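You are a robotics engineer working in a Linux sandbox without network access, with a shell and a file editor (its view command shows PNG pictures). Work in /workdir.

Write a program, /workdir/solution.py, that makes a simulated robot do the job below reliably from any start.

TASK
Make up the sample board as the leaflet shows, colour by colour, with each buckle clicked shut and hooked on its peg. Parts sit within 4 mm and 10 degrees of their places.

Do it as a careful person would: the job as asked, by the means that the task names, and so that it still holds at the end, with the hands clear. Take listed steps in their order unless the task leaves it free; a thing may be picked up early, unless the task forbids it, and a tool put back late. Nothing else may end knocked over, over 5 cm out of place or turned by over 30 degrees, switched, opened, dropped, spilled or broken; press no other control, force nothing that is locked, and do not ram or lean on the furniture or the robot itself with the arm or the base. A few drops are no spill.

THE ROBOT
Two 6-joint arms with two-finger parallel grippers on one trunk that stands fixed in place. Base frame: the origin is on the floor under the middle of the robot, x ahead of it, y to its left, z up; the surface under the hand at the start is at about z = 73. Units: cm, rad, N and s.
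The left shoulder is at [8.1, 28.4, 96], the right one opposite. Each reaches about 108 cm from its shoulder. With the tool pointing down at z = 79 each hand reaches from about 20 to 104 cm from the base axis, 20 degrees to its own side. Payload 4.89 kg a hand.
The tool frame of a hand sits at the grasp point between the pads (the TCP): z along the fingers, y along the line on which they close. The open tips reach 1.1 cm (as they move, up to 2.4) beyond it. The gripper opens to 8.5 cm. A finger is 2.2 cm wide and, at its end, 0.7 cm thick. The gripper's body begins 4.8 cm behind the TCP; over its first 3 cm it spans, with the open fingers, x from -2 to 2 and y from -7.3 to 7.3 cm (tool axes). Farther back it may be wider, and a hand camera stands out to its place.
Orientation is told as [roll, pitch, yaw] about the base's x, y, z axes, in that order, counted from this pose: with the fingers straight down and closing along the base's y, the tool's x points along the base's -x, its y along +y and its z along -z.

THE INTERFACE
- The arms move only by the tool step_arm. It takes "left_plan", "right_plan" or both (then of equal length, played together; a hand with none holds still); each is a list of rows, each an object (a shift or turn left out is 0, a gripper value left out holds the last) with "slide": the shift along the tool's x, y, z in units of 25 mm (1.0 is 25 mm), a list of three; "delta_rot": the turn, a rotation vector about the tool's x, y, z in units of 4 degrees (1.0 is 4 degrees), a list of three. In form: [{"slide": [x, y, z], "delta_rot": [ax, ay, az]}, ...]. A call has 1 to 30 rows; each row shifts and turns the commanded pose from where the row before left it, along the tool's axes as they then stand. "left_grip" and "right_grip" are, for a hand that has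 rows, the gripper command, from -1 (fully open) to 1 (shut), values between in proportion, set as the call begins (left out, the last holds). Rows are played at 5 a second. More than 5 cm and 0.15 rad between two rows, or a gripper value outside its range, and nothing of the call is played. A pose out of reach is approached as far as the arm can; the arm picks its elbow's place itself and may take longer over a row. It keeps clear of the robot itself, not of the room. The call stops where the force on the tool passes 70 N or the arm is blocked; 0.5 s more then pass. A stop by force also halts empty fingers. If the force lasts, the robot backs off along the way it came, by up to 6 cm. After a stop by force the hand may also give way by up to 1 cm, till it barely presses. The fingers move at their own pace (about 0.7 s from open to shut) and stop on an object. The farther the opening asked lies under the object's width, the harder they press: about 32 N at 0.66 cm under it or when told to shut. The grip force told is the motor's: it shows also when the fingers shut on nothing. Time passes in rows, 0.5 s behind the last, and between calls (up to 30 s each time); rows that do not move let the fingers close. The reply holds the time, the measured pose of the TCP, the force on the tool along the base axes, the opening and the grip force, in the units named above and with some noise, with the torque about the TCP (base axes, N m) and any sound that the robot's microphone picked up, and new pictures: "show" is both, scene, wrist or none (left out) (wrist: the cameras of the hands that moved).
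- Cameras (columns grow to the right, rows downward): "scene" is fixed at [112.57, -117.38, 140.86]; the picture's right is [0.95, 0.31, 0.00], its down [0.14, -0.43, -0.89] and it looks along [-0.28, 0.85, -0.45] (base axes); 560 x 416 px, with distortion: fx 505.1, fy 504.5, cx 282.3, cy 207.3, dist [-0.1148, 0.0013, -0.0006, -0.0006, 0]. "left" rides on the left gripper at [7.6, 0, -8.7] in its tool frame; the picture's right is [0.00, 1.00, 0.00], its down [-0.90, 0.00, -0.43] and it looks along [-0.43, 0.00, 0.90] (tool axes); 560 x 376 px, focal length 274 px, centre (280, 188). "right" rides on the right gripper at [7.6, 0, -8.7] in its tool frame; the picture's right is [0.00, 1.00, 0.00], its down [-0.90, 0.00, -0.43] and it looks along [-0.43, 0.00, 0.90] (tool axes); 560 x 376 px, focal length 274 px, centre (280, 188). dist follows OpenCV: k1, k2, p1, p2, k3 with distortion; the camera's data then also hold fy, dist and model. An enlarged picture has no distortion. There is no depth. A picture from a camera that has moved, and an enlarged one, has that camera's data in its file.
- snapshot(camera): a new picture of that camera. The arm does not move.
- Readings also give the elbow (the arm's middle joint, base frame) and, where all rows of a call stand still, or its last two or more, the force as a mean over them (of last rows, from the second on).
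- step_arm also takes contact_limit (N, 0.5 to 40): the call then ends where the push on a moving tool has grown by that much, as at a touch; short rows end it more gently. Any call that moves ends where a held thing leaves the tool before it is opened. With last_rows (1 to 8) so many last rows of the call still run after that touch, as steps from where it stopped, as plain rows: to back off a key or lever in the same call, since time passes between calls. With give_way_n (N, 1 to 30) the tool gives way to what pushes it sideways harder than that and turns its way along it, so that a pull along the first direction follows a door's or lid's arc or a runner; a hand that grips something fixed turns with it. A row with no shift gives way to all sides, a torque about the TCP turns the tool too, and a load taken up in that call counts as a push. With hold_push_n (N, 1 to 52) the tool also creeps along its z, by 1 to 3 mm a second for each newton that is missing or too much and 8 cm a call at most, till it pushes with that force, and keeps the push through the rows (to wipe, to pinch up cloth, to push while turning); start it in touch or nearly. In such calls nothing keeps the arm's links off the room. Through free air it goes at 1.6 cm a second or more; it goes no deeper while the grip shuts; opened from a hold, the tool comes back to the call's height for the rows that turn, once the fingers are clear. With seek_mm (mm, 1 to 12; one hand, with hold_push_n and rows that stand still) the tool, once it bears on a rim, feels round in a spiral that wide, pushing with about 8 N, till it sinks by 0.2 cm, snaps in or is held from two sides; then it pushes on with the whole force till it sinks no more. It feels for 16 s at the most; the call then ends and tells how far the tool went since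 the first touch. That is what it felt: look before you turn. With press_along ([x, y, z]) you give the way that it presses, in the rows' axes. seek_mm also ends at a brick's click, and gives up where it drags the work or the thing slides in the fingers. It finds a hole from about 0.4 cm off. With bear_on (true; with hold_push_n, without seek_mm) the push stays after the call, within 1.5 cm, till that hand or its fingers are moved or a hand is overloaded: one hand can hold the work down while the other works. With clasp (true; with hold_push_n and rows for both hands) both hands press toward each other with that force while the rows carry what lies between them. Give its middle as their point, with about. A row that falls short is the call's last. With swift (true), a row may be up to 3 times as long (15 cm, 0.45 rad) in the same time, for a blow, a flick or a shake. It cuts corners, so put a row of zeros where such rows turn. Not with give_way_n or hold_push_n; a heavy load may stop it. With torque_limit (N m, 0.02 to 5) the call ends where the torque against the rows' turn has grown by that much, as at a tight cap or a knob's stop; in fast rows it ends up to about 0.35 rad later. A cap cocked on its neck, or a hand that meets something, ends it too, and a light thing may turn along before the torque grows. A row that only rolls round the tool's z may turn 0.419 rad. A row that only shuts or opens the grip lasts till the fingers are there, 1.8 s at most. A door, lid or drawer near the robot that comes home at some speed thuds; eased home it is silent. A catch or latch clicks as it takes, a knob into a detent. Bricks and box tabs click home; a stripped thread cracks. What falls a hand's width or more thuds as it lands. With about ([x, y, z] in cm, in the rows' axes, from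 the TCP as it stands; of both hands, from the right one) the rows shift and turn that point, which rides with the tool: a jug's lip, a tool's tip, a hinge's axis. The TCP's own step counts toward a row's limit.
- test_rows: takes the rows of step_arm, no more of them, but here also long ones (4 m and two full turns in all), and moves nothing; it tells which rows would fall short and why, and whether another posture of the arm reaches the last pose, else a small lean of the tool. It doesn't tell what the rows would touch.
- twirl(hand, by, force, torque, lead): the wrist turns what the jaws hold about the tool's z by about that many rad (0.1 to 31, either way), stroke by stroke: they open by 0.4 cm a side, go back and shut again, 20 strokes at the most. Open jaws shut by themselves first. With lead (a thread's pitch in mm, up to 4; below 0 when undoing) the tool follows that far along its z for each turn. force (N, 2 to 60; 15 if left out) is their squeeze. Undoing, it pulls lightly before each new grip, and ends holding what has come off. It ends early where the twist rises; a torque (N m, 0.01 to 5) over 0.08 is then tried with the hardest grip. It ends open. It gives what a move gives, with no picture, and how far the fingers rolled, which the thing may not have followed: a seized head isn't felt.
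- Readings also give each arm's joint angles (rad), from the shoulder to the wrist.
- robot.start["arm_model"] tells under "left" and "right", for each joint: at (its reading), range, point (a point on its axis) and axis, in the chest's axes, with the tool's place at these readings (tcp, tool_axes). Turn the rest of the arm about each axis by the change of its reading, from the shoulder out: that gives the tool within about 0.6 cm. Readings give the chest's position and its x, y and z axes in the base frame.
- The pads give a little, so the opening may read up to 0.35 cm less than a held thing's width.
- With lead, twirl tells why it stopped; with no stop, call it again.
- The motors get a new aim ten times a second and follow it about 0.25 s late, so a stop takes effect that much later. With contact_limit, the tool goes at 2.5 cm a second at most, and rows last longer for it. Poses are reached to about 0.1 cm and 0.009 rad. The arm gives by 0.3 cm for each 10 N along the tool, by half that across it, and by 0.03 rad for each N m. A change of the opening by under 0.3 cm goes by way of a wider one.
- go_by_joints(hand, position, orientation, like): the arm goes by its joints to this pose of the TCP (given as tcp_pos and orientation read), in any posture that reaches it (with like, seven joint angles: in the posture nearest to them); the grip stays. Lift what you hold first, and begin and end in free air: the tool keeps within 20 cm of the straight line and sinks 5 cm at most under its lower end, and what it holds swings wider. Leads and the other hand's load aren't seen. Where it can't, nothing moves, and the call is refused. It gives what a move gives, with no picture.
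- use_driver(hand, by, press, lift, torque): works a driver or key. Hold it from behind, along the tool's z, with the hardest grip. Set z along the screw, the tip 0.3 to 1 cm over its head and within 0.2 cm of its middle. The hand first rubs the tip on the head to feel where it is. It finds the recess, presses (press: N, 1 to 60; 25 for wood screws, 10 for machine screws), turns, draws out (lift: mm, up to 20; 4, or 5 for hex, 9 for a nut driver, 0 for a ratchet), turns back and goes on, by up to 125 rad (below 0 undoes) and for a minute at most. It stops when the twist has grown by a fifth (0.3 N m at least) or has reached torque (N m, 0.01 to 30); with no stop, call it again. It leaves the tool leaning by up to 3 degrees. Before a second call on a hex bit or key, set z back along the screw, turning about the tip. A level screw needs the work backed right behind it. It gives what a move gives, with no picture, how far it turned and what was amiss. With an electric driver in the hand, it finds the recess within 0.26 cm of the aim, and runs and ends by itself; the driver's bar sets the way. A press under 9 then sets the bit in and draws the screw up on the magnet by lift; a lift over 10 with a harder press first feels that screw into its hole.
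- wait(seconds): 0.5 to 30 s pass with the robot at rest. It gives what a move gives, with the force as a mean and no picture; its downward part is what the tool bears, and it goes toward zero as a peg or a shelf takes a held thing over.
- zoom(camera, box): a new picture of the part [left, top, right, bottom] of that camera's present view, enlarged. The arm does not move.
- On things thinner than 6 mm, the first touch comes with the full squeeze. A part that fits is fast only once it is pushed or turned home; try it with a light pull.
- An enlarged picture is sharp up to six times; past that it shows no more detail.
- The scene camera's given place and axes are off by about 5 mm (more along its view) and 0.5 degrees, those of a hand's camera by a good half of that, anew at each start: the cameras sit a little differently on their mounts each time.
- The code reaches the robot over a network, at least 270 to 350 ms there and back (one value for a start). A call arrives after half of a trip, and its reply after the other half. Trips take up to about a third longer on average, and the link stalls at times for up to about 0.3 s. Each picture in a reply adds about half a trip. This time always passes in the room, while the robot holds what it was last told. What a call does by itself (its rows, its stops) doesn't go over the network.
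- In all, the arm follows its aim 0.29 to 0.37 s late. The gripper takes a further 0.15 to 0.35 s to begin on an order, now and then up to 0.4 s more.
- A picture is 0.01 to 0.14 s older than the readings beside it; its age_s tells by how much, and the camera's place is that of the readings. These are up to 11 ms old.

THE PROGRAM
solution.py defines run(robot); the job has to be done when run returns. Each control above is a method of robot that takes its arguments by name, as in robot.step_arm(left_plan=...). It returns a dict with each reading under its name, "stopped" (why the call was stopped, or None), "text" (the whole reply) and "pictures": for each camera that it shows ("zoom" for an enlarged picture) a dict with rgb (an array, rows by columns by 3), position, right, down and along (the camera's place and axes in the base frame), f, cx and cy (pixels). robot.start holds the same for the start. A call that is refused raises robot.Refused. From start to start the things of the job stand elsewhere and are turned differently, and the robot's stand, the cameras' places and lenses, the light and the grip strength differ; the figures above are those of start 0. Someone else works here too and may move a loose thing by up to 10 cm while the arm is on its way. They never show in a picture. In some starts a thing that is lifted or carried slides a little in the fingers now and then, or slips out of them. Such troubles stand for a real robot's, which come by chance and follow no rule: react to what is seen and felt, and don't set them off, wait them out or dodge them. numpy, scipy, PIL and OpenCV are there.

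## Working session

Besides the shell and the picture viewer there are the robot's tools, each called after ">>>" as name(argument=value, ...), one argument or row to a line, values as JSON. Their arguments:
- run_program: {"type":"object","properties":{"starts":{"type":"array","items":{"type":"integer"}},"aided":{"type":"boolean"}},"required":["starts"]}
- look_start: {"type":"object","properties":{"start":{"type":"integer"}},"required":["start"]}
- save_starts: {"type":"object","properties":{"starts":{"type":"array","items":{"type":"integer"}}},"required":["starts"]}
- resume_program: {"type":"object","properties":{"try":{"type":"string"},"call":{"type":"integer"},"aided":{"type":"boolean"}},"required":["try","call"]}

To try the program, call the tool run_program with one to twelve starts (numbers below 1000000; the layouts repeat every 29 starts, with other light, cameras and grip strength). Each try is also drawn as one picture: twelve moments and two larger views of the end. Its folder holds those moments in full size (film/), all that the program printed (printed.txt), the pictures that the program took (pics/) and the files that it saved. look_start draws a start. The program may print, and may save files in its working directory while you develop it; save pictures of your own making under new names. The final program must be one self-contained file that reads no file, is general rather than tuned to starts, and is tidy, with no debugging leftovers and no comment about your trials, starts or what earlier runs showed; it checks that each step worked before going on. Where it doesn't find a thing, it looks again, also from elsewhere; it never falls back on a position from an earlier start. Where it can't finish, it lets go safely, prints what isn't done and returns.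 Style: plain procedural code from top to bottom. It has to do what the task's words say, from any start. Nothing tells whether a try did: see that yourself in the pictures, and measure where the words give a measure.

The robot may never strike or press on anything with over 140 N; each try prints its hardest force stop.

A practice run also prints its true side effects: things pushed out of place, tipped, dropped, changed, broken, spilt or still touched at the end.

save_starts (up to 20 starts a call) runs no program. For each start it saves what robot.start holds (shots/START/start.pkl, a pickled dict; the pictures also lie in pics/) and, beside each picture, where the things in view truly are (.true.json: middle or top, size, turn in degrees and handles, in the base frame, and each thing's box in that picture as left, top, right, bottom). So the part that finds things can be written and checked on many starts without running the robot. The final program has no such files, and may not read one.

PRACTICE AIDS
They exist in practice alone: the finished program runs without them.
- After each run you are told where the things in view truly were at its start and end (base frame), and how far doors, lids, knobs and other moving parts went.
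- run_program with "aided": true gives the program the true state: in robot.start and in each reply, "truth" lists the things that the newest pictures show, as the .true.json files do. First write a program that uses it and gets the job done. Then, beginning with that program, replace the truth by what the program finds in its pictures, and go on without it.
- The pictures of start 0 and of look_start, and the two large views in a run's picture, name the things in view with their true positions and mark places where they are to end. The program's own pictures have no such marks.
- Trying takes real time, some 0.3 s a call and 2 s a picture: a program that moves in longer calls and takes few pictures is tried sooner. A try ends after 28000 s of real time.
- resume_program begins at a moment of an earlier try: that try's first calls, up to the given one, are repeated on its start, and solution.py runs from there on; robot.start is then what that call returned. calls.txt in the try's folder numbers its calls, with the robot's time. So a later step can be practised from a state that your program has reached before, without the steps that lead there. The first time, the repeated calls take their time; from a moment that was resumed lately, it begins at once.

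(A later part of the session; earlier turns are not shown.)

```bash
cd /workdir; cat src/25_motion.py src/30_vision.py
```

```text
# ---------------------------------------------------------------- moving

class Trouble(Exception):
    """A step did not work as meant."""


def other(hand):
    return HANDS[hand == 'left']


def tool_pose(world, hand):
    reply = world['reply']
    tilt = turn(Rotation.from_euler('xyz', reply[hand + '_orientation']).as_rotvec())
    return shift(*reply[hand + '_tcp_pos']) @ tilt @ DOWN


def opening_of(world, hand):
    return world['reply'][hand + '_gripper_width']


def step_arm(world, hand, rows, **options):
    world['reply'] = world['robot'].step_arm(**{hand + '_plan': rows}, **options)
    return world['reply']


def row_between(a, b):
    """The row that leads from one pose to the next; turns finer than the arm resolves are left out."""
    step = inv(a) @ b
    return {'slide': (step[:3, 3] / 2.5).tolist(), 'delta_rot': (rotvec(step) / np.radians(4)).tolist()}


def line(start, end, stride):
    """Poses along the straight way, without the first."""
    length, angle = gap(start, end)
    count = int(max(1, np.ceil(length / stride), np.ceil(angle / 0.1)))
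    move, spin = end[:3, 3] - start[:3, 3], rotvec(inv(start) @ end)
    return [shift(*move * k / count) @ start @ turn(spin * k / count) for k in range(1, count + 1)]


def follow(world, hand, poses, touch=None):
    """Moves through the poses. With touch (N) it stops at a contact, and returns whether it met one."""
    poses = [tool_pose(world, hand)] + poses
    rows = [row_between(a, b) for a, b in zip(poses, poses[1:])] + [{}, {}]
    for first in range(0, len(rows), 30):
        reply = step_arm(world, hand, rows[first:first + 30], **({'contact_limit': touch} if touch else {}))
        if reply['stopped']:
            if touch and 'as much as was asked' in reply['stopped']:
                return True
            raise Trouble(reply['stopped'])
    if gap(tool_pose(world, hand), poses[-1])[0] > 1.5 or gap(tool_pose(world, hand), poses[-1])[1] > 0.1:
        raise Trouble('the %s hand fell short of its goal' % hand)
    return False


def slide(world, hand, goal, stride=2.0, touch=None):
    return follow(world, hand, line(tool_pose(world, hand), goal, stride), touch)


def settle(world, hand, goal, tolerance=0.06):
    """Corrects in small steps till the hand is at the goal."""
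    for _ in range(6):
        now = tool_pose(world, hand)
        length, angle = gap(now, goal)
        if length < tolerance and angle < 0.009:
            break
        slide(world, hand, goal if angle >= 0.009 else shift(*(goal - now)[:3, 3]) @ now, 0.5)


def set_fingers(world, hand, opening):
    command = float(np.clip(1 - opening / 4.27, -1, 1))
    step_arm(world, hand, [{}], **{hand + '_grip': command})
    step_arm(world, hand, [{}, {}])
    return opening_of(world, hand)


def polar(arm, tool):
    """A tool pose as bearing, radius and height round the shoulder, with its lean and the spin of the wrist."""
    dx, dy = (tool[:3, 3] - arm['base'])[:2]
    bearing = np.arctan2(dy, dx)
    local = turn(-Z * bearing) @ tool
    axis = np.cross(-Z, local[:3, 2])
    lean = axis * np.arccos(np.clip(-local[2, 2], -1, 1)) / max(np.linalg.norm(axis), 1e-9)
    roll = (posture(arm, tool) or {'roll': 0})['roll']
    spin = wrap(yaw_of(turn(-lean) @ local @ DOWN) + roll) - roll
    return np.array([bearing, np.hypot(dx, dy), tool[2, 3], lean[0], lean[1], spin])


def sweep(arm, start, end):
    """Poses between two sets of polar values; the wrist never rolls through its stop."""
    change = abs(end - start)
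    length = np.linalg.norm(change[:3] * [max(start[1], end[1]), 1, 1])
    count = int(np.ceil(max(length / 3, (change[0] + np.hypot(*change[3:5]) + change[5]) / 0.13) - 0.01))
    return [standing(*arm['base'][:2], height, bearing) @ shift(radius) @ turn((tip, lean, 0)) @ turn(Z * spin) @ DOWN
            for bearing, radius, height, tip, lean, spin in np.linspace(start, end, count + 1)[1:]]


def other_arm(world, hand):
    """Boxes round the arm that rests."""
    tool = tool_pose(world, other(hand))
    state = posture(world['arms'][other(hand)], tool)
    return [box(tool, block(-7, 11, -8, 8, -29, 3))] + [box(shift(*joint), block(-7, 7, -7, 7, -7, 7))
                                                        for joint in (state['joints'] if state else [])]


def load_points(world, hand):
    """The corners of the held part, in the tool's frame."""
    if not world['held'][hand]:
        return np.zeros((0, 3))
    part, grip = world['held'][hand]
    return apply(grip, np.vstack(SHAPES[part[1]]))


def route(world, hand, goal):
    """A low, clear way to the goal for the hand and what it holds: up, across and down."""
    arm, start = world['arms'][hand], tool_pose(world, hand)
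    points = np.vstack([hand_points(round(opening_of(world, hand), 1)), load_points(world, hand)])
    table = box(shift(z=TABLE), block(-200, 200, -200, 200, -50, 0))
    boxes = np.array(obstacles(world) + other_arm(world, hand) + [table])
    ends = [(pose, room(world, hand, pose, points, boxes, ROLL_STOP)[0]) for pose in (start, goal)]
    first, last = polar(arm, start), polar(arm, goal)

    def corner(values, height, inward):
        middling = np.clip(values[1], 45, max(45, values[1] - inward))
        return np.array([values[0], middling if inward else values[1], max(values[2], height), *values[3:]])

    def passable(pose):
        """Near its ends the way may be as tight as they are."""
        need = min([2.0] + [max(clear, -50) - 0.4 + 0.25 * gap(pose, end)[0] for end, clear in ends if clear > -np.inf])
        near_start = gap(pose, start)[0] < 3.1 and ends[0][1] == -np.inf
        return near_start or room(world, hand, pose, points, boxes, ROLL_STOP)[0] >= need

    for height, inward in itertools.product(TABLE + np.array([0, 9, 12, 16, 21, 28, 36]), (0, 3, 8, 16, 30)):
        stops = [first, corner(first, height, inward), corner(last, height, inward), last]
        poses = [pose for a, b in zip(stops, stops[1:]) for pose in sweep(arm, a, b)]
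        if all(map(passable, poses)):
            return poses or [goal]
    raise Trouble('no clear way for the %s hand' % hand)


def park(world, hand):
    base = world['arms'][hand]['base']
    goal = standing(*base[:2], TABLE + 38, 0.25 * np.sign(base[1])) @ shift(35) @ DOWN
    if gap(tool_pose(world, hand), goal)[0] > 2:
        follow(world, hand, route(world, hand, goal))


def travel(world, hand, goal):
    """Brings one hand to the goal, with the other out of its way unless that holds something."""
    if not world['held'][other(hand)]:
        park(world, other(hand))
    world['active'] = hand
    follow(world, hand, route(world, hand, goal))


# ---------------------------------------------------------------- pictures

CAMERA = shift(7.6, 0, -8.7) @ turn(-Y * 0.4458) @ turn(Z * np.pi / 2)
FOCAL, PICTURE = 273.5, np.array([560, 376])


def camera_at(world, hand, tool):
    """The geometry of a hand camera's whole view from a tool pose."""
    return {'pose': nudged(tool @ CAMERA, world['mounts'][hand]), 'f': FOCAL, 'centre': PICTURE / 2}


def make_view(world, hand, picture):
    """A hand camera's picture with the camera's pose and a mask of the fingers."""
    tool = tool_pose(world, hand)
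    view = {**camera_at(world, hand, tool), 'hand': hand, 'tool': tool, 'f': picture['f'],
            'centre': np.array([picture['cx'], picture['cy']]) - 0.5,
            'rgb': cv2.GaussianBlur(np.asarray(picture['rgb'], np.float32), (0, 0), 0.8)}
    fingers = silhouette(view, finger_pieces(opening_of(world, hand)), tool)
    view['hidden'] = grown(fingers, view['f'] * (0.012 if world['mounts'][hand].any() else 0.05) + 2)
    return view


def project(view, points):
    local = (np.asarray(points) - view['pose'][:3, 3]) @ view['pose'][:3, :3]
    return local[..., :2] / np.maximum(local[..., 2:], 0.5) * view['f'] + view['centre']


def on_level(view, pixel, height):
    """The point at that height which a pixel shows."""
    ray = view['pose'][:3, :3] @ np.append((np.asarray(pixel) - view['centre']) / view['f'], 1)
    return view['pose'][:3, 3] + ray * (height - view['pose'][2, 3]) / min(ray[2], -1e-3)


def pixels_per_cm(view, point):
    return view['f'] / max((point - view['pose'][:3, 3]) @ view['pose'][:3, 2], 1)


def take_view(world, hand, points=None):
    """A new picture, enlarged round the given points where there are any."""
    step_arm(world, hand, [{}])
    if points is None:
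        return make_view(world, hand, world['robot'].snapshot(camera=hand)['pictures'][hand])
    pixels = np.clip(project(camera_at(world, hand, tool_pose(world, hand)), points), 0, PICTURE)
    size = PICTURE * np.clip((np.ptp(pixels, axis=0) / PICTURE).max() * 1.05, 1 / 6, 1)
    corner = np.clip((pixels.min(0) + pixels.max(0) - size) / 2, 0, PICTURE - size)
    reply = world['robot'].zoom(camera=hand, box=np.concatenate([corner, corner + size]).round().tolist())
    return make_view(world, hand, reply['pictures']['zoom'])


def around(point, radius):
    """Points round a point: on a level ring, and a little above and below."""
    return point + lathe([(radius, 0), (0, min(radius, 4)), (0, -min(radius, 2))])


def grown(mask, margin):
    return cv2.dilate(mask, np.ones((2 * int(margin) + 1,) * 2, np.uint8))


def sample(image, pixels, outside=0):
    return ndimage.map_coordinates(image, [pixels[..., 1], pixels[..., 0]], order=1, cval=outside, output=float)


def channel(view, colour):
    """An image that is high where the picture shows this colour."""
    if colour not in view:
        red, green, blue = np.moveaxis(view['rgb'], 2, 0)
        if colour == 'black':
            view[colour] = -0.5 * np.log(view['rgb'].max(2) + 12)
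        elif colour == 'white':
            view[colour] = view['rgb'].min(2) / 255
        else:
            high, low = {'red': (red, np.maximum(green, blue)), 'yellow': (np.minimum(red, green), blue),
                         'green': (green, red), 'blue': (blue, red)}[colour]
            view[colour] = (high - low) / (high + low + 16)
    return view[colour]


def colour_within(view, mask, hidden):
    """The colour that stands out inside a mask; all greys count as black."""
    inside = (mask > 0) & (hidden == 0)
    if inside.sum() < 10:
        return None
    images = {colour: channel(view, colour) for colour in ('red', 'yellow', 'green', 'blue')}
    excess = {colour: np.median(image[inside]) - np.clip(np.median(image[::4, ::4]), -0.1, 0.1)
              for colour, image in images.items()}
    strongest = max(excess, key=excess.get)
    return strongest if excess[strongest] > 0.17 else 'black'


def silhouette(view, pieces, pose):
    mask = np.zeros(view['rgb'].shape[:2], np.uint8)
    for piece in pieces:
        pixels = np.clip(project(view, apply(pose, piece)), -2e4, 2e4)
        cv2.fillConvexPoly(mask, cv2.convexHull(np.round(pixels * 16).astype(np.int32)), 1, shift=4)
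    return mask


def outline(view, pieces, pose, spacing=0.15):
    """Points (in the shape's frame) on the outline that the view shows, with outward normals in the picture."""
    starts, ends = [], []
    for piece in pieces:
        hull = cv2.convexHull(project(view, apply(pose, piece)).astype(np.float32), returnPoints=False)[:, 0]
        starts.append(piece[hull])
        ends.append(piece[np.roll(hull, -1)])
    starts, ends = np.vstack(starts), np.vstack(ends)
    runs = project(view, apply(pose, ends)) - project(view, apply(pose, starts))
    lengths = np.linalg.norm(runs, axis=1)
    counts = np.clip(np.ceil(lengths / pixels_per_cm(view, pose[:3, 3]) / spacing - 0.3), 0, 200).astype(int)
    edge = np.repeat(np.arange(len(counts)), counts)
    along = (np.arange(len(edge)) - np.repeat(np.cumsum(counts) - counts, counts) + 0.5) / counts[edge]
    points = starts[edge] + (ends - starts)[edge] * along[:, None]
    normals = runs[edge, ::-1] * [1, -1] / lengths[edge, None]
    mask, pixels = silhouette(view, pieces, pose), project(view, apply(pose, points))
    free = sample(mask, pixels + normals * 2.2) + sample(mask, pixels + normals * 3.5) < 0.2
    return points[free], normals[free]


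def find_edges(image, pixels, normals, reach, rising):
    """Along each normal, where within reach the image falls most steeply, and by how much.
    A rise counts too, with the weight given."""
    steps = np.arange(-reach - 2, reach + 3)
    spots = pixels[:, None] + normals[:, None] * steps[:, None]
    side = normals[:, None, ::-1] * [1, -1]
    profile = sum(sample(image, spots + side * k, np.nan) for k in (-1, 0, 1)) / 3
    fall = np.nan_to_num(profile[:, :-2] - profile[:, 2:])
    fall = np.maximum(fall, -rising * fall)
    best = np.argmax((fall * np.exp(-0.5 * (steps[1:-1] / reach) ** 2))[:, 1:-1], axis=1) + 1
    before, peak, after = (fall[np.arange(len(best)), best + k] for k in (-1, 0, 1))
    fine = np.clip((before - after) / np.minimum(before - 2 * peak + after, -1e-9) / 2, -1, 1)
    return steps[1:-1][best] + fine, np.where((peak >= before) & (peak >= after), peak, 0)


def match(view, image, pieces, pose, reach, hidden, rising=0.0):
    """Pairs points on a shape's outline with edges in the image, up to reach (cm) away."""
    points, normals = outline(view, pieces, pose)
    pixels, scale = project(view, apply(pose, points)), pixels_per_cm(view, pose[:3, 3])
    seen = sample(hidden, pixels, 1) < 0.1
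    offsets, strength = find_edges(image, pixels[seen], normals[seen], int(max(2, reach * scale)), rising)
    noise = 0.015 + 0.5 / scale
    return {'view': view, 'points': points[seen], 'normals': normals[seen], 'scale': scale, 'noise': noise,
            'edges': pixels[seen] + normals[seen] * offsets[:, None], 'found': strength > (0.012 if rising else 0.025),
            'spread': max(noise, reach / 3), 'unseen': np.sum(~seen)}


def misfit(pairs, pose):
    """How far (cm) each model point lies from its edge."""
    pixels = project(pairs['view'], apply(pose, pairs['points']))
    return ((pixels - pairs['edges']) * pairs['normals']).sum(1) / pairs['scale']


def robust_step(matches, residuals, prior, slack):
    """One Gauss-Newton step. residuals(step) lists the misfits; prior is how far the unknowns have strayed."""
    errors = np.concatenate(residuals(np.zeros(len(slack))))
    slopes = np.column_stack([(np.concatenate(residuals(unit * 1e-4)) - errors) / 1e-4 for unit in np.eye(len(slack))])
    found = np.concatenate([pairs['found'] for pairs in matches])
    spread = np.concatenate([np.full(len(pairs['found']), pairs['spread']) for pairs in matches])
    step = np.zeros(len(slack))
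    for _ in range(4):
        weights = found / (spread ** 2 + (errors + slopes @ step) ** 2) / 6
        step = -np.linalg.solve(slopes.T @ (slopes * weights[:, None]) + np.diag(slack ** -2.0),
                                slopes.T @ (errors * weights) + prior / slack ** 2)
    return step


def fit(matcher, guess, slack, reaches, frame=None, least_seen=0.6):
    """Moves a pose till its model lies on the edges. slack tells how freely it shifts and turns in the frame's
    axes (level ones by default). Returns the pose and the share of its edges that agree."""
    frame = shift(*guess[:3, 3]) if frame is None else frame
    strayed, slack, offset = np.zeros(6), np.array(slack, float), inv(frame) @ guess
    for reach in reaches:
        matches = matcher(nudged(frame, strayed) @ offset, reach)
        if sum(len(pairs['found']) for pairs in matches) < 12:
            return guess, 0.0
        strayed += robust_step(matches, lambda step: [misfit(pairs, nudged(frame, strayed + step) @ offset)
                                                      for pairs in matches], strayed, slack)
    pose = nudged(frame, strayed) @ offset
    agree = np.concatenate([pairs['found'] & (abs(misfit(pairs, pose)) < 0.035 + 2 * pairs['noise'])
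                            for pairs in matches])
    whole = len(agree) + sum(pairs['unseen'] for pairs in matches)
    return pose, agree.sum() / max(len(agree), 40, least_seen * whole)
```

```bash
cd /workdir; cat src/33_board.py src/36_parts.py
```

```text
# ---------------------------------------------------------------- finding the board and the leaflet

FLAT = (3, 3, 1e-3, 1e-4, 1e-4, 0.5)
COARSE, FINE = (0.9, 0.6, 0.4, 0.25, 0.15, 0.1), (0.35, 0.2, 0.12, 0.1)
PATCHES = [block(x - 2.3, x + 2.3, PATCH_Y - 0.72, PATCH_Y + 0.72, 0, 0) for x in COLUMN.values()]
RIMS, BORES = ([lathe([(radius, 0.86)], x, CUP_Y) for x in COLUMN.values()] for radius in (1.32, 1.1))


def cover(world, view, without=None):
    """A mask of what may hide other things: the fingers and the parts."""
    mask = np.zeros_like(view['hidden'])
    for part, pose in world['parts'].items():
        if part != without:
            mask |= silhouette(view, SHAPES[part[1]], pose)
    if 'rest' in world:
        mask |= silhouette(view, [REST], world['rest'])
    for hand, held in world['held'].items():
        if held and held[0] != without:
            mask |= silhouette(view, SHAPES[held[0][1]], tool_pose(world, hand) @ held[1])
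    return view['hidden'] | grown(mask, view['f'] * 0.006 + 2)


def board_matches(view, pose, reach, hidden):
    """Edge pairs for the colour patches and, once close, the rims of the cups."""
    white = channel(view, 'white')
    groups = [(-white, PATCHES)] + [(white, RIMS), (-white, BORES)] * (reach < 0.4)
    return [match(view, image, pieces, pose, reach, hidden) for image, pieces in groups]


def fit_board(world, view, guess, reaches=COARSE):
    """The board's pose near the guess, and how well it agrees with the picture (0 to 1)."""
    hidden = cover(world, view)
    pose, score = fit(lambda pose, reach: board_matches(view, pose, reach, hidden), guess, FLAT, reaches, None, 0.2)
    right = all(colour_within(view, silhouette(view, [piece], pose), hidden) in (colour, None)
                for colour, piece in zip(COLOURS, PATCHES))
    return pose, score * right


def blobs(view, colour, height):
    """Places (at that height) and areas (cm2) of the spots of one colour."""
    image = channel(view, colour)
    if colour == 'black':
        ground = ndimage.percentile_filter(image[::8, ::8], 30, size=max(5, int(view['f'] / 32)))
        masks = [image - cv2.resize(ground, image.shape[::-1]) > level for level in (0.3, 0.14)]
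    else:
        masks = [image - np.median(image) > level for level in (0.26, 0.13)]
    found = []
    for mask in masks:
        _, _, stats, centres = cv2.connectedComponentsWithStats((mask & (view['hidden'] == 0)).astype(np.uint8))
        for stat, centre in zip(stats[1:], centres[1:]):
            point = on_level(view, centre, height)
            area = stat[cv2.CC_STAT_AREA] / pixels_per_cm(view, point) ** 2
            if stat[cv2.CC_STAT_AREA] > 8 and 0.8 < area < 110 and np.linalg.norm(point - view['pose'][:3, 3]) < 110:
                if all(np.linalg.norm(point - known) > 1 for known, _ in found):
                    found.append((point, area))
    return found


def spot_board(world, view):
    """The board's pose from its row of colour patches, or None."""
    height, white = TABLE + BOARD_HEIGHT, channel(view, 'white')
    spots = {colour: [point for point, area in blobs(view, colour, height) if area < 11] for colour in COLOURS[:3]}
    best, best_score = None, 0.7
    for first, second in itertools.combinations(COLOURS[:3], 2):
        for a, b in itertools.product(spots[first], spots[second]):
            if abs(np.linalg.norm(b - a) - (COLUMN[second] - COLUMN[first])) > 1:
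                continue
            guess = standing(*a, np.arctan2(*(b - a)[1::-1])) @ shift(-COLUMN[first], -PATCH_Y)
            inside, beside = (project(view, apply(guess, [(x + dx, PATCH_Y, 0) for x in COLUMN.values()]))
                              for dx in (0, 3.2))
            if np.sum(sample(white, beside) > 1.5 * sample(white, inside, 1)) >= 3:
                pose, score = fit_board(world, view, guess, COARSE[:3])
                if score > best_score:
                    best, best_score = pose, score
    return best


def spot_leaflet(world, view):
    """The pose of the leaflet's foot: the long edge on the table with white paper beyond it. None if unseen."""
    centre = world['board'][:3, 3] * [1, 1, 0] + Z * TABLE
    hidden = view['hidden'] | grown(silhouette(view, [SLAB] + FITTINGS, world['board']), 2)
    light = np.where(hidden, np.nan, np.log(channel(view, 'white') + 0.03))
    grid = np.stack(np.meshgrid(np.arange(-40, 40.5, 0.5), np.arange(8, 40, 0.5), 0), -1)[:, :, 0]
    best, best_score = None, 0.55
    for yaw in np.radians(np.arange(0, 360, 1.5)):
        frame = standing(*centre, yaw)
        ground = sample(light, project(view, apply(frame, grid)), np.nan)
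        rise = np.clip(np.nan_to_num(np.minimum(ground[5:-1], ground[6:]) - np.maximum(ground[:-6], ground[1:-5])) / 0.2, -1, 1)
        scores = ndimage.uniform_filter1d(rise, 84, axis=1, mode='constant')
        scores = ndimage.uniform_filter1d(scores, 4, axis=0, mode='constant')
        row, column = np.unravel_index(np.argmax(scores), scores.shape)
        if scores[row, column] > best_score:
            best, best_score = frame @ shift(grid[row, column, 0], grid[row + 3, column, 1] - 0.25), scores[row, column]
    if best is None:
        return None
    lean = turn(-X * LEAFLET_LEAN)
    pose, score = fit(lambda pose, reach: [match(view, channel(view, 'white'), [apply(lean, LEAFLET * [1, 1, 0.4])], pose, reach, hidden)],
                      best, (3, 1, 1e-3, 1e-4, 1e-4, 0.03), (2, 1.2, 0.8, 0.5))
    return pose


def calibrate(world, hand, views):
    """Fits a camera's mount and the board's pose to views from several sides. Returns the typical misfit."""
    slack = np.array(FLAT + (0.3, 0.3, 0.4, 0.006, 0.006, 0.006))
    guess, values = world['board'], np.zeros(12)

    def adopt(values):
        world['board'], world['mounts'][hand] = nudged(guess, values[:6]), values[6:]
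        for view in views:
            view['pose'] = camera_at(world, hand, view['tool'])['pose']
        return world['board']

    def residuals(step):
        pose = adopt(values + step)
        return [misfit(pairs, pose) for pairs in matches]

    for reach in (1.5, 1.2, 0.9, 0.6, 0.4, 0.25, 0.15, 0.1, 0.1):
        matches = [pairs for view in views for pairs in board_matches(view, adopt(values), reach, view['hidden'])]
        values = values + robust_step(matches, residuals, values, slack)
    errors = residuals(0)
    return max(np.median(abs(error)) for error in errors[::2] if len(error) > 20)


# ---------------------------------------------------------------- finding the parts

def top_faces(kind):
    return [piece[piece[:, 2] == piece[:, 2].max()] for piece in SHAPES[kind]]


def part_matches(view, part, pose, reach):
    """Edge pairs for a part. A black one may shine as light as the table, so its top face's edges are used too."""
    colour, kind = part
    image, hidden = channel(view, colour), view['hidden']
    if colour != 'black':
        return [match(view, image, SHAPES[kind], pose, reach, hidden)]
    shapes = [SHAPES[kind]] + ([] if kind == 'toggle' else [top_faces(kind)])
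    return [match(view, image, pieces, pose, reach, hidden, 0.7) for pieces in shapes]


def fit_part(views, part, guess, slack=FLAT, reaches=FINE, frame=None):
    """A part's pose near the guess, and how well it agrees with the pictures (0 to 1)."""
    if part[1] == 'toggle' and guess[2, 2] > 0.9:
        slack = (*slack[:5], 1e-4)
    pose, score = fit(lambda pose, reach: [pairs for view in views for pairs in part_matches(view, part, pose, reach)],
                      guess, slack, reaches, frame)
    view = views[0]
    inside = silhouette(view, SHAPES[part[1]], pose)
    return pose, score * (colour_within(view, inside, view['hidden']) == part[0])


def cutout(view, point, radius, scale=10):
    """A small view round a point, with so many pixels per cm."""
    zoom, size = scale / pixels_per_cm(view, point), int(2 * radius * scale)
    offset = size / 2 - project(view, point) * zoom
    warp = np.column_stack([np.eye(2) * zoom, offset])
    rgb = cv2.GaussianBlur(view['rgb'], (0, 0), 0.4 / zoom) if zoom < 0.6 else view['rgb']
    return {'pose': view['pose'], 'f': view['f'] * zoom, 'centre': view['centre'] * zoom + offset,
            'rgb': cv2.warpAffine(rgb, warp, (size, size), borderMode=cv2.BORDER_REPLICATE),
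            'hidden': cv2.warpAffine(view['hidden'], warp, (size, size), flags=cv2.INTER_NEAREST, borderValue=1)}


def edge_field(image, floor):
    """The direction of the image's edges as a two-channel field, the same for a rise as for a fall."""
    dx, dy = (cv2.Sobel(image.astype(np.float32), -1, a, b, scale=1 / 8) for a, b in ((1, 0), (0, 1)))
    field = np.dstack([dx * dx - dy * dy, 2 * dx * dy]) / (dx * dx + dy * dy + floor ** 2)[..., None]
    return cv2.GaussianBlur(field, (0, 0), 1.2)


def search(view, part, guesses, centre, radius):
    """Slides each guessed pose over the picture, up to radius (cm) from the centre; the best fitting come first."""
    colour, kind = part
    extent = np.linalg.norm(np.ptp(np.vstack(SHAPES[kind]), axis=0)) / 2 + 0.4
    window, stamp = cutout(view, centre, extent + radius), cutout(view, centre, extent)
    field = edge_field(channel(window, colour), 0.012) * (grown(window['hidden'], 1) == 0)[..., None]
    shapes = [SHAPES[kind]] + [top_faces(kind)] * (colour == 'black' and kind != 'toggle')
    found = []
    for guess in guesses:
        guess = shift(*(centre - middle(part, guess))[:2]) @ guess
        drawn = sum(silhouette(stamp, pieces, guess) for pieces in shapes).astype(np.float32)
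        pattern = edge_field(cv2.GaussianBlur(drawn, (0, 0), 0.7), 0.1)
        _, score, _, spot = cv2.minMaxLoc(cv2.matchTemplate(field, pattern, cv2.TM_CCORR) / ((pattern ** 2).sum() + 1))
        seen = middle(part, guess)
        found.append((score, shift(*on_level(window, project(stamp, seen) + spot, seen[2]) - seen) @ guess))
    return [pose for _, pose in sorted(found, key=lambda entry: -entry[0])]


def resting_poses(kind, height, fallen):
    """The ways in which a part can stand on a level, or lie on it once fallen."""
    tipped = shift(z=WIDTH[kind] / 2) @ turn(X * np.pi / 2) if fallen else np.eye(4)
    count = 24 if kind == 'sign' else 1 if kind == 'toggle' and not fallen else 48
    return [standing(0, 0, height, yaw) @ tipped for yaw in np.arange(count) * np.pi / 24]


def sightings(view, part, height, fallen=False):
    """Scores and poses of everything in the view that looks like the part on that level."""
    guesses = resting_poses(part[1], height, fallen)
    least = 0 if part[0] == 'black' else {'socket': 6, 'clip': 5, 'toggle': 1, 'sign': 3}[part[1]]
    return [fit_part([view], part, guess)[::-1]
            for point, area in blobs(view, part[0], middle(part, guesses[0])[2]) if area > least
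            for guess in search(view, part, guesses, point, 3)[:2]]


def find_hole(view, pose):
    """The bearing of the darkest spot on a standing toggle at its hole's height, and how much darker it is."""
    toward = view['pose'][:3, 3] - pose[:3, 3]
    bearings = np.arctan2(toward[1], toward[0]) + np.radians(np.arange(-72, 73))
    rim = pose[:3, 3] + 0.95 * np.column_stack([np.cos(bearings), np.sin(bearings), 0 * bearings])
    light = np.log(view['rgb'].sum(2) + 20)

    def band(*heights):
        return np.mean([sample(light, project(view, rim + Z * (HOLE_HEIGHT + z))) for z in heights], axis=0)

    depth = np.minimum(band(-0.7, -0.55), band(0.5, 0.6)) - band(-0.12, 0, 0.12)
    peak = np.argmax(ndimage.uniform_filter1d(depth, 25))
    dark = ndimage.label(depth > depth[peak] / 2)[0]
    span = np.flatnonzero(dark == dark[peak])
    whole = depth[peak] > 0 and span[0] > 0 and span[-1] < len(depth) - 1 and 22 < len(span) < 55
    return bearings[span].mean(), np.median(depth[span]) * whole
```

```bash
cd /workdir; cat src/40_plan.py dev/lib.py dev/build.py dev/fake.py dev/plantest.py dev/collect2.py; cat src/0*
```

```text
# ---------------------------------------------------------------- choosing grasps

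HOVER = 4.5
LANE = 3.75


def grasp_at(point, heading, lean, lowest, width, cost=0.0, skew=0.0):
    """A way to hold a part. The pads' middle line passes through the point, the camera lies opposite the
    heading and the pads' lower corner is at the given height. With skew, the closing pads turn the part."""
    back = (point[2] - lowest - 1.1 * abs(np.sin(lean))) / np.cos(lean) - tip_length(width)
    tool, approach = (standing(*point, heading + extra) @ turn(-Y * lean) @ DOWN @ shift(z=back) for extra in (0, skew))
    return {'tool': tool, 'approach': approach, 'width': width, 'spare': round(4 * abs(np.tan(skew)), 1),
            'cost': cost + 0.8 * abs(lean) + 4 * abs(skew)}


@functools.lru_cache(None)
def grasps(kind, seating):
    """Ways to hold a part, the best first: those that can seat it, or all that can move it."""
    leans, width = np.radians(np.arange(-50, 51, 5)), WIDTH[kind]
    if kind == 'toggle':
        ways = [grasp_at((0, 0, 2.3), heading, lean, 1.5 - 0.6 * abs(np.sin(lean)), width)
                for heading in np.radians(np.arange(0, 360, 15)) for lean in leans[2:-2:2]]
    elif kind == 'sign':
        ways = [grasp_at((x, 0, 5), heading, lean, 3.3, width, abs(x) / 8)
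                for heading in (0, np.pi) for lean in np.radians(np.arange(-65, 66, 5)) for x in (0, -2, 2, -4, 4)]
    else:
        spots = {'socket': ((1.3, 0), (-0.55, 0.25), (-1.7, 0.6)), 'clip': ((-1.7, 0),)}[kind]
        skews = np.radians((0,) if seating else (0, -8, 8, -16, 16))
        ways = [grasp_at((0, y, 0.9), heading, lean, 0.25, width, cost, skew)
                for heading in (-np.pi / 2, np.pi / 2) for lean in leans for y, cost in spots for skew in skews]
        if not seating:
            length, spots = {'socket': (5.0, (0, -1.4, 1.4)), 'clip': (6.0, (0,))}[kind]
            ways += [grasp_at((x, 0, 0.9), heading, lean, 0.25, length, 0.3 + abs(x) / 5, skew)
                     for heading in (0, np.pi) for lean in leans for x in spots for skew in skews]
    return sorted(ways, key=lambda way: way['cost'])


def effort(world, hand, tool, opening, boxes, floor):
    """How awkward it is to work at a tool pose, coming from above; inf where it can't be done."""
    points = hand_points(round(opening, 1))
    clear, state = room(world, hand, tool, points, boxes)
    if clear < 0.15 or apply(tool, points)[:, 2].min() < floor + 0.1:
        return np.inf
    if any(room(world, hand, raised(tool, height), points, boxes)[0] < 0.15 for height in (1.5, HOVER)):
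        return np.inf
    return 1.5 * max(0, 0.9 - clear) + 2 * max(0, 0.6 - state['bend']) + 2 * max(0, abs(state['roll']) - 2.6)


def on_board(world, pose):
    x, y, z = apply(inv(world['board']), pose[:3, 3])
    return abs(x) < 15 and abs(y) < 8.8 and z > -0.4


def pick_effort(world, hand, part, pose, way):
    """The effort of picking a part up from a pose, and how far to open the fingers for it."""
    aboard = on_board(world, pose)
    boxes, floor = obstacles(world, (part, 'slab') if aboard else (part,)), TABLE + BOARD_HEIGHT * aboard
    for extra, penalty in ((1.5, 0), (0.9, 0.5)):
        opening = way['width'] + way['spare'] + extra
        cost = effort(world, hand, pose @ way['approach'], opening, boxes, floor)
        if cost < np.inf:
            return cost + penalty, opening
    return np.inf, None


def seat_effort(world, hand, part, tool_on_part):
    """The effort of seating a part that is held so, and its seat (of two, where it may face either way)."""
    colour, kind = part
    boxes, floor = obstacles(world, (part, 'slab')), TABLE + BOARD_HEIGHT
    options = []
    for place in [seat(part)] + [seat(part) @ turn(Z * np.pi)] * (kind in ('toggle', 'sign')):
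        stops = (0, -LANE) if kind == 'clip' else (0,)
        options.append((max(effort(world, hand, world['board'] @ place @ shift(y=y) @ tool_on_part,
                                   WIDTH[kind] + 0.9, boxes, floor) for y in stops), place))
    return min(options, key=lambda option: option[0])


def direct_plan(world, part, pose, seatable=None):
    """The best way to take the part from the pose straight to its seat, or None."""
    best = {'cost': np.inf}
    for way, hand in seatable or itertools.product(grasps(part[1], True), world['hands']):
        if way['cost'] >= best['cost']:
            break
        if posture(world['arms'][hand], pose @ way['approach']):
            cost, opening = pick_effort(world, hand, part, pose, way)
            cost += way['cost'] + 0.1 * (hand != world['active'])
            if cost < best['cost']:
                cost += seat_effort(world, hand, part, way['tool'])[0]
            if cost < best['cost']:
                best = {'cost': cost, 'part': part, 'hand': hand, 'way': way, 'opening': opening, 'spot': None}
    return best if best['cost'] < np.inf else None


def free_spots(world, part):
    """Free places on the table among those where things stood, the roomiest and nearest first."""
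    known = np.array(world['ground'])
    grid = np.mgrid[known[:, 0].min():known[:, 0].max():2, known[:, 1].min():known[:, 1].max():2].reshape(2, -1).T
    boxes, spots = obstacles(world, (part,)), []
    for x, y in grid[Delaunay(known).find_simplex(grid) >= 0]:
        clear = distance(np.array([[x, y, TABLE + 0.6]]), boxes)
        far = min(np.hypot(*((x, y) - world['arms'][hand]['base'][:2])) for hand in world['hands'])
        if clear > 4.5:
            spots.append((min(clear, 8) - abs(far - 70) / 12, x, y))
    return [(x, y, TABLE) for _, x, y in sorted(spots, reverse=True)]


def spot_for(world, hand, part, tool_on_part, width, wanted):
    """A free pose on the table where a part held so can be put down and which is wanted, or None."""
    boxes = obstacles(world, (part,))
    for point in free_spots(world, part)[:80]:
        poses = [standing(*point, yaw) for yaw in np.radians(np.arange(0, 360, 20))]
        costs = [effort(world, hand, pose @ tool_on_part, width + 1.5, boxes, TABLE) for pose in poses]
        for index in np.argsort(costs):
            if costs[index] < 1.5 and wanted(poses[index]):
                return poses[index]
    return None


def staged_plan(world, part, wanted=None):
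    """A way to bring the part to a free place from which it can be seated (or which is wanted), or None."""
    pose = world['parts'][part]
    if wanted is None:
        seatable = [(way, hand) for way, hand in itertools.product(grasps(part[1], True), world['hands'])
                    if seat_effort(world, hand, part, way['tool'])[0] < np.inf]

        def wanted(spot):
            return seatable and direct_plan(world, part, spot, seatable[:40]) is not None

    picks = []
    for way, hand in itertools.product(grasps(part[1], False), world['hands']):
        if posture(world['arms'][hand], pose @ way['approach']):
            cost, opening = pick_effort(world, hand, part, pose, way)
            if cost < np.inf:
                picks.append({'cost': cost + way['cost'], 'part': part, 'hand': hand, 'way': way, 'opening': opening})
    for pick in sorted(picks, key=lambda pick: pick['cost'])[:4]:
        spot = spot_for(world, pick['hand'], part, pick['way']['tool'], pick['way']['width'], wanted)
        if spot is not None:
            return {**pick, 'spot': spot}
    return None


def clearing_plan(world, part):
    """A way to move the nearest loose neighbour that can be moved away from the part, or None."""
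    place = world['parts'][part][:3, 3]
    loose = [near for near in world['parts'] if near not in (part, SIGN) and near not in world['seated']]
    for near in sorted(loose, key=lambda near: np.linalg.norm(world['parts'][near][:3, 3] - place)):
        if np.linalg.norm(world['parts'][near][:3, 3] - place) < 13:
            plan = staged_plan(world, near, lambda spot: np.linalg.norm(spot[:3, 3] - place) > 15)
            if plan:
                return plan
    return None


def choose(world, todo):
    """The next move for one of these parts: straight to its seat, else to a better place, else clearing round it."""
    plans = [plan for plan in (direct_plan(world, part, world['parts'][part]) for part in todo) if plan]
    if plans:
        return min(plans, key=lambda plan: plan['cost'])
    for planner, part in itertools.product((staged_plan, clearing_plan), todo):
        plan = planner(world, part) if (planner, part) != (staged_plan, SIGN) else None
        if plan:
            return plan
    return None
import sys,glob,pickle,time; sys.path.insert(0,'/workdir/dev')
from util import save,tile
from truth import *
for f in sorted(glob.glob('/workdir/src/*.py')): exec(compile(open(f).read(),f,'exec'))
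np.set_printoptions(precision=3,suppress=True,linewidth=200)
def dataset(path):
    D=pickle.load(open(path+'/views.pkl','rb'))
    for tag,v in D['views']: v['rgb']=v['rgb'].astype('f4')
    return D
def draw(view,items=(),scale=1):
    im=np.clip(view['rgb'],0,255).astype('u1')
    im=cv2.resize(im,None,fx=scale,fy=scale,interpolation=cv2.INTER_CUBIC)
    for pieces,pose in items:
        P,N=outline(view,pieces,pose)
        for u in (project(view,apply(pose,P))+.5)*scale-.5: cv2.circle(im,tuple(np.round(u*16).astype(int).tolist()),10,(0,255,255),-1,cv2.LINE_AA,4)
    return im
NAMES={(c,k):c+' '+n for c in COLOURS for k,n in (('socket','buckle socket'),('clip','buckle clip'),('toggle','cord toggle'))}
NAMES['blue','sign']='blue sign'
PARTS={v:k for k,v in NAMES.items()}
def true_pose(T,part):
    t=T[NAMES[part]]; return standing(*t['centre'][:2],73.5 if part[1]=='sign' else 73,np.radians(t['yaw']))
import sys,glob
extra=sys.argv[1:]
files=sorted(glob.glob('/workdir/src/*.py'))
if extra and extra[0]=='--nomain': files=[f for f in files if 'main' not in f]; extra=extra[1:]
open('/workdir/solution.py','w').write(''.join(open(f).read() for f in files)+''.join('\n\n'+open(f).read() for f in extra))
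import sys; sys.path.insert(0,'/workdir/dev')
from lib import *
import lib
class Fake:
    class Refused(Exception): pass
    def __init__(s,n):
        s.start=dict(start(n)); s.state={k:v for k,v in s.start.items() if not isinstance(v,dict)}
        s.start['truth']=list(truth(n).values()); s.calls=0; s.rows=0
        s.state['stopped']=None; s.state['text']=''
    def pose(s,h):
        return shift(*s.state[h+'_tcp_pos'])@turn(Rotation.from_euler('xyz',s.state[h+'_orientation']).as_rotvec())@DOWN
    def step_arm(s,**k):
        s.calls+=1
        for h in HANDS:
            if h+'_plan' in k:
                T=s.pose(h); assert 1<=len(k[h+'_plan'])<=30
                for r in k[h+'_plan']:
                    s.rows+=1
                    d=np.array(r.get('slide',(0,0,0)))*2.5; a=np.array(r.get('delta_rot',(0,0,0)))*np.radians(4)
                    assert np.linalg.norm(d)<=5 and np.linalg.norm(a)<=.15,(d,a)
                    T=T@shift(*d)@turn(a)
                s.state[h+'_tcp_pos']=T[:3,3].tolist(); s.state[h+'_orientation']=Rotation.from_matrix((T@DOWN)[:3,:3]).as_euler('xyz').tolist()
                if h+'_grip' in k: s.state[h+'_gripper_width']=4.27*(1-k[h+'_grip'])
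        return dict(s.state)
    def pic(s,h):
        C=s.pose(h)@CAMERA
        return dict(rgb=np.zeros((376,560,3),'u1'),right=C[:3,0],down=C[:3,1],along=C[:3,2],position=C[:3,3],f=273.5,cx=280,cy=188)
    def snapshot(s,camera): return dict(s.state,pictures={camera:s.pic(camera)})
    def zoom(s,camera,box): return dict(s.state,pictures={'zoom':s.pic(camera)})
    def wait(s,seconds): return dict(s.state)
import sys; sys.path.insert(0,'/workdir/dev')
from lib import *
import os
LEAF=pickle.load(open('/workdir/dev/leaf.pkl','rb')) if os.path.exists('/workdir/dev/leaf.pkl') else {}
def true_world(s):
    T=truth(s); d=start(s); b=T['sample board']
    w={'arms':{h:read_arm(d['arm_model'][h],np.array(d['chest position'])) for h in HANDS},'held':{h:None for h in HANDS},'seated':set(),'active':'right'}
    w['board']=standing(*b['centre'][:2],TABLE+BOARD_HEIGHT,np.radians(b['yaw']))
    w['parts']={p:true_pose(T,p) for p in NAMES}; w['rest']=w['parts'][SIGN]
    ty=0 if b['centre'][1]>30 else -np.pi/2 if s==19 else -np.pi/4
    F=standing(*b['centre'][:2],73,ty)
    back=max([15]+[apply(inv(F),p[:3,3])[1]+4 for p in w['parts'].values() if abs(apply(inv(F),p[:3,3])[0])<22])
    w['leaflet']=LEAF.get(s,F@shift(0,back))
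    w['hands']=[h for h in HANDS if np.linalg.norm((w['board'][:3,3]-w['arms'][h]['base'])[:2])<108]
    w['ground']=[p[:2,3] for p in w['parts'].values()]
    return w
def tag(p): return p['part'][0][0].replace('b','k')+p['hand'][0].upper()+'%d'%round(np.degrees(np.arccos(-p['way']['tool'][2,2])))+('/%.1f'%p['cost'] if p['cost']>1.5 else '')
if __name__=='__main__':
  for s in ([int(a) for a in sys.argv[1:]] or range(29)):
    w=true_world(s); out=[]; t=time.time()
    for kind in ('socket','clip','toggle','sign'):
        for n in range(10):
            todo=[p for p in NAMES if p[1]==kind and p not in w['seated']]
            if not todo: break
            p=choose(w,todo)
            if not p: out.append('FAIL%s'%todo); break
            w['active']=p['hand']
            if p['spot'] is None: out.append(tag(p)); w['parts'][p['part']]=w['board']@seat(p['part']); w['seated'].add(p['part'])
            else: out.append('[%s%s w%.0f]'%(tag(p),p['part'][1][0] if p['part'][1]!=kind else '',p['way']['width']*10)); w['parts'][p['part']]=p['spot']
        out.append('|')
    print('%2d'%s,*out,'%.0fs'%(time.time()-t),flush=True)
import pickle
def run(robot):
    r=robot.start
    w={'robot':robot,'reply':r,'parts':{},'held':{h:None for h in HANDS},'mounts':{h:np.zeros(6) for h in HANDS},
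       'arms':{h:read_arm(r['arm_model'][h],np.array(r['chest position'])) for h in HANDS}}
    T={t['name']:t for t in r['truth']}
    out=[]; touches=[]
    def shot(tag,h,pts=None):
        v=take_view(w,h,pts); v=dict(v); v['rgb']=np.round(v['rgb']).astype('u1'); v['opening']=opening_of(w,h); v['tcp']=tool_pose(w,h); out.append((tag,v)); return v
    b=T['sample board']; y=np.radians(b['yaw'])
    w['board']=B=standing(*b['centre'][:2],TABLE+BOARD_HEIGHT,y)
    ty=0 if b['centre'][1]>30 else -np.pi/2 if abs(b['yaw']+86)<2 else -np.pi/4
    c=B[:3,3]
    for h in HANDS: park(w,h)
    for h in HANDS:
        base=w['arms'][h]['base']
        for az in ((-.7,0.) if h=='left' else (.7,0.)):
            t=standing(*base[:2],TABLE+36,az)@shift(52)@turn(-Y*.85)@DOWN
            travel(w,h,t); shot('over',h)
    w['leaflet']=standing(*b['centre'][:2],73,ty)@shift(0,16.5)
    def best(h,target,rng,az,tilt,roll=0):
        for dt,da,dr in sorted(itertools.product((0,.15,.3,.45,.6),np.arange(-3,3.1,.25),(0,5,12,20)),key=lambda k:k[0]*3+abs(k[1])+k[2]/10):
            t=viewpoint(w,h,target,rng+dr,az+da,tilt+dt,roll)
            if t is not None: return t
    for h in HANDS:
        az=np.arctan2(*(c-w['arms'][h]['base'])[1::-1])
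        for tilt,da,roll,rng in ((.3,0,0,30),(.3,0,1.4,30),(.3,0,-1.4,30),(.8,.5,0,30),(.3,0,2.4,24),(.8,-.5,-2,24)):
            t=best(h,c,rng,az+da,tilt,roll)
            if t is None: continue
            travel(w,h,t); shot('cal',h,apply(B,block(-14,14,-9,7,0,0)))
        set_fingers(w,h,0)
        for x in (-10,10):
            p=apply(B,(x,-4,0))
            for lean in (0,.3):
              t=standing(*p,np.arctan2(*(p-w['arms'][h]['base'])[1::-1]))@turn(-Y*lean)@DOWN
              if posture(w['arms'][h],raised(t,8)) and lean==0:
                travel(w,h,raised(t,8)); slide(w,h,raised(t,3.2)); hit=slide(w,h,raised(t,1.8),.05,touch=2)
                r=w['reply']=robot.wait(seconds=.6)
                shot('touch',h); v=out.pop()[1]
                print(h,x,hit,'tcp',r[h+'_tcp_pos'],'cam',v['tool'][:3,3].round(2),r[h+'_contact_force'])
                slide(w,h,raised(t,8))
        set_fingers(w,h,8.6)
    pickle.dump({'views':out,'truth':T,'board':B},open('views.pkl','wb'))cat: 'src/0*': No such file or directory
```

View /workdir/start0/pics/000_scene.png

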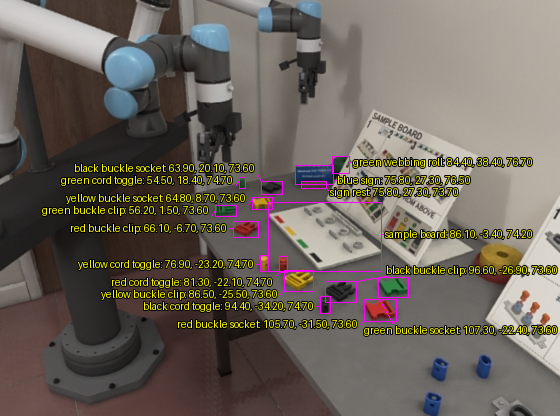

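```bash
cd /workdir; cat dev/truth.py dev/util.py dev/mont.py dev/prep.py; ls runs shots pics; ls runs/012_start0 runs/012_start0/pics; ls shots/0 shots/0/pics; cat shots/0/pics/000_scene.true.json | head -c 3000
```

```text
import json,glob,pickle,numpy as np
def truth(s):
    T={}
    for f in glob.glob(f'/workdir/shots/{s}/pics/*.true.json'):
        for t in json.load(open(f))['things']: T[t['name']]=t
    return T
def start(s): return pickle.load(open(f'/workdir/shots/{s}/start.pkl','rb'))
import numpy as np, cv2, json, pickle, glob
from PIL import Image
from scipy.spatial.transform import Rotation as Rot
np.set_printoptions(precision=3,suppress=True,linewidth=200)
def load(f):
    f=f.replace('.png','')
    p={k:(np.array(v) if isinstance(v,list) else v) for k,v in json.load(open(f+'.json')).items()}
    p['rgb']=np.array(Image.open(f+'.png').convert('RGB')); return p
def proj(pic,P):
    d=np.asarray(P,float)-pic['position']; z=d@pic['along']
    x=(d@pic['right'])/z; y=(d@pic['down'])/z
    if 'dist' in pic:
        k=pic['dist']; r=x*x+y*y; s=1+k[0]*r+k[1]*r*r; x,y=x*s,y*s
    return np.stack([pic['cx']+pic['f']*x,pic['cy']+pic.get('fy',pic['f'])*y],-1)
def ortho(pic,c,yaw,z,hx,hy,ppc,grid=1):
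    xs=np.arange(-hx*ppc,hx*ppc+1)/ppc; ys=-np.arange(-hy*ppc,hy*ppc+1)/ppc
    X,Y=np.meshgrid(xs,ys); a=np.radians(yaw)
    P=np.stack([c[0]+X*np.cos(a)-Y*np.sin(a),c[1]+X*np.sin(a)+Y*np.cos(a),z+0*X],-1)
    uv=(proj(pic,P)-.5).astype('f4')
    im=cv2.remap(pic['rgb'],uv[...,0],uv[...,1],cv2.INTER_CUBIC)
    if grid:
        o=im.copy()
        for x in np.arange(-int(hx/grid),int(hx/grid)+1)*grid:
            u=int(round((x+hx)*ppc)); cv2.line(o,(u,0),(u,im.shape[0]),(0,255,255),1); cv2.putText(im,'%g'%x,(u+1,10),0,.35,(0,0,255))
        for y in np.arange(-int(hy/grid),int(hy/grid)+1)*grid:
            v=int(round((hy-y)*ppc)); cv2.line(o,(0,v),(im.shape[1],v),(0,255,255),1); cv2.putText(im,'%g'%y,(0,v-1),0,.35,(0,0,255))
        im=cv2.addWeighted(im,.75,o,.25,0)
    return im
def save(im,f='/tmp/a.png'): Image.fromarray(im).save(f)
def tile(ims,cols):
    h=max(i.shape[0] for i in ims); w=max(i.shape[1] for i in ims)
    M=np.zeros((h*((len(ims)+cols-1)//cols),w*cols,3),'u1')
    for k,i in enumerate(ims): M[k//cols*h:k//cols*h+i.shape[0],k%cols*w:k%cols*w+i.shape[1]]=i
    return M
import sys
from PIL import Image, ImageDraw
out=sys.argv[1]; cols=int(sys.argv[2]); sc=float(sys.argv[3]); fs=sys.argv[4:]
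ims=[Image.open(f).convert('RGB') for f in fs]
ims=[i.resize((int(i.width*sc),int(i.height*sc)),Image.LANCZOS) for i in ims]
w=max(i.width for i in ims);h=max(i.height for i in ims)
M=Image.new('RGB',(w*cols,h*((len(ims)+cols-1)//cols)))
for k,i in enumerate(ims):
    ImageDraw.Draw(i).text((3,3),fs[k][-34:],fill=(255,0,255))
    M.paste(i,(k%cols*w,k//cols*h))
M.save(out)
import sys; sys.path.insert(0,'/workdir/dev')
from lib import *
import lib
for s in (3,10,12,17,19):
  D=dataset(f'/workdir/runs/010_start{s}')
  b=D['truth']['sample board']; B0=standing(*b['centre'][:2],TABLE+BOARD_HEIGHT,np.radians(b['yaw'])); B=None
  for h in HANDS:
    lib.FLAT=(3,3,.3,.01,.01,.5)
    w={'parts':{},'mounts':{h:np.zeros(6) for h in HANDS},'board':B0}
    V=[v for t,v in D['views'] if t=='cal' and v['hand']==h]
    calibrate(w,V); calibrate(w,V)
    if B is None: B=standing(*w['board'][:2,3],TABLE+BOARD_HEIGHT,yaw_of(w['board']))
    for t,v in D['views']:
        if v['hand']==h: v['pose']=B@inv(w['board'])@nudged(v['told'],w['mounts'][h]); v.pop('white',None)
  D['B']=B
  pickle.dump(D,open(f'/tmp/D{s}.pkl','wb'))
pics:

runs:
002_start1
004_start4
005_start4
006_start1
007_start1
008_start1
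009_start1
010_start1
010_start10
010_start12
010_start17
010_start19
010_start3
011_start0
011_start13
011_start16
011_start19
012_start0
012_start13
012_start16
012_start19

shots:
0
1
10
11
12
13
14
15
16
17
18
19
2
20
21
22
23
24
25
26
27
28
3
4
5
6
7
8
9
runs/012_start0:
calls.txt
film
film.png
pics
printed.txt
solution.py
views.pkl

runs/012_start0/pics:
000_left.json
000_left.png
000_right.json
000_right.png
000_scene.json
000_scene.png
005_left.json
005_left.png
008_left.json
008_left.png
012_right.json
012_right.png
014_right.json
014_right.png
019_zoom.json
019_zoom.png
021_zoom.json
021_zoom.png
024_zoom.json
024_zoom.png
027_zoom.json
027_zoom.png
030_zoom.json
030_zoom.png
034_zoom.json
034_zoom.png
044_left.json
044_left.png
053_zoom.json
053_zoom.png
055_zoom.json
055_zoom.png
058_zoom.json
058_zoom.png
060_zoom.json
060_zoom.png
063_zoom.json
063_zoom.png
067_zoom.json
067_zoom.png
076_right.json
076_right.png
084_right.json
084_right.png
shots/0:
pics
start.pkl

shots/0/pics:
000_left.json
000_left.png
000_left.true.json
000_right.json
000_right.png
000_right.true.json
000_scene.json
000_scene.png
000_scene.true.json
{"time_s": 0.0, "things": [{"name": "sample board", "centre": [86.1, -3.4, 74.2], "size": [30.0, 17.6, 2.4], "yaw": -47.0, "tilt": 0, "foot_top_z": [73.0, 75.4], "box": [268, 202, 381, 271]}, {"name": "red buckle socket", "centre": [105.7, -31.5, 73.6], "size": [4.6, 1.3, 5.0], "yaw": -60.0, "tilt": 90, "foot_top_z": [73.0, 74.3], "box": [364, 299, 396, 321]}, {"name": "red cord toggle", "centre": [81.3, -22.1, 74.7], "size": [1.9, 1.9, 3.4], "yaw": -133.0, "tilt": 0, "foot_top_z": [73.0, 76.3], "box": [279, 256, 287, 272]}, {"name": "yellow buckle socket", "centre": [64.8, 8.7, 73.6], "size": [4.6, 1.3, 5.0], "yaw": -55.0, "tilt": 90, "foot_top_z":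 [73.0, 74.3], "box": [252, 197, 272, 209]}, {"name": "yellow cord toggle", "centre": [76.9, -23.2, 74.7], "size": [1.9, 1.9, 3.4], "yaw": -127.0, "tilt": 0, "foot_top_z": [73.0, 76.3], "box": [260, 255, 268, 271]}, {"name": "green buckle socket", "centre": [107.3, -22.4, 73.6], "size": [4.6, 1.3, 5.0], "yaw": -58.0, "tilt": 90, "foot_top_z": [73.0, 74.3], "box": [378, 277, 408, 297]}, {"name": "green cord toggle", "centre": [54.5, 18.4, 74.7], "size": [1.9, 1.9, 3.4], "yaw": -88.0, "tilt": 0, "foot_top_z": [73.0, 76.3], "box": [239, 177, 245, 188]}, {"name": "black buckle socket", "centre": [63.9, 20.1, 73.6], "size": [4.6, 1.3, 5.0], "yaw": -25.0, "tilt": 90, "foot_top_z": [73.0, 74.3], "box": [261, 181, 282, 194]}, {"name": "black cord toggle", "centre": [94.4, -34.2, 74.7], "size": [1.9, 1.9, 3.4], "yaw": 27.0, "tilt": 0, "foot_top_z": [73.0, 76.3], "box": [320, 296, 330, 313]}, {"name": "blue sign", "centre": [75.8, 27.3, 76.5], "size": [12.0, 0.4, 6.0], "yaw": 20.0, "tilt": 0, "foot_top_z": [73.5, 79.5], "box": [295, 165, 333, 184]}, {"name": "red buckle clip", "centre": [66.1, -6.7, 73.6], "size": [4.6, 1.3, 6.0], "yaw": -21.0, "tilt": 90, "foot_top_z": [73.0, 74.3], "box": [233, 221, 258, 237]}, {"name": "yellow buckle clip", "centre": [86.5, -25.5, 73.6], "size": [4.6, 1.3, 6.0], "yaw": -30.0, "tilt": 90, "foot_top_z": [73.0, 74.3], "box": [284, 270, 313, 291]}, {"name": "green buckle clip", "centre": [56.2, 1.5, 73.6], "size": [4.6, 1.3, 6.0], "yaw": -65.0, "tilt": 90, "foot_top_z": [73.0, 74.3], "box": [215, 205, 236, 216]}, {"name": "black buckle clip", "centre": [96.6, -26.9, 73.6], "size": [4.6, 1.3, 6.0], "yaw": -35.0, "tilt": 90, "foot_top_z": [73.0, 74.3], "box": [325, 281, 356, 302]}, {"name": "green webbing roll", "centre": [84.4, 38.4, 76.7], "size":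 [9.8, 9.8, 2.5], "yaw": 45.0, "tilt": 0, "foot_top_z": [75.5, 78.0], "box": [332, 156, 349, 173]}, {"name": "sign rest", "centre": [75.8, 27.3, 73.7], "size": [8.0, 3.6, 1.4], "yaw": 20.0, "tilt": 0, "foot_top_z": [73.0, 74.4], "box": [301, 181, 326, 188]}]}
```

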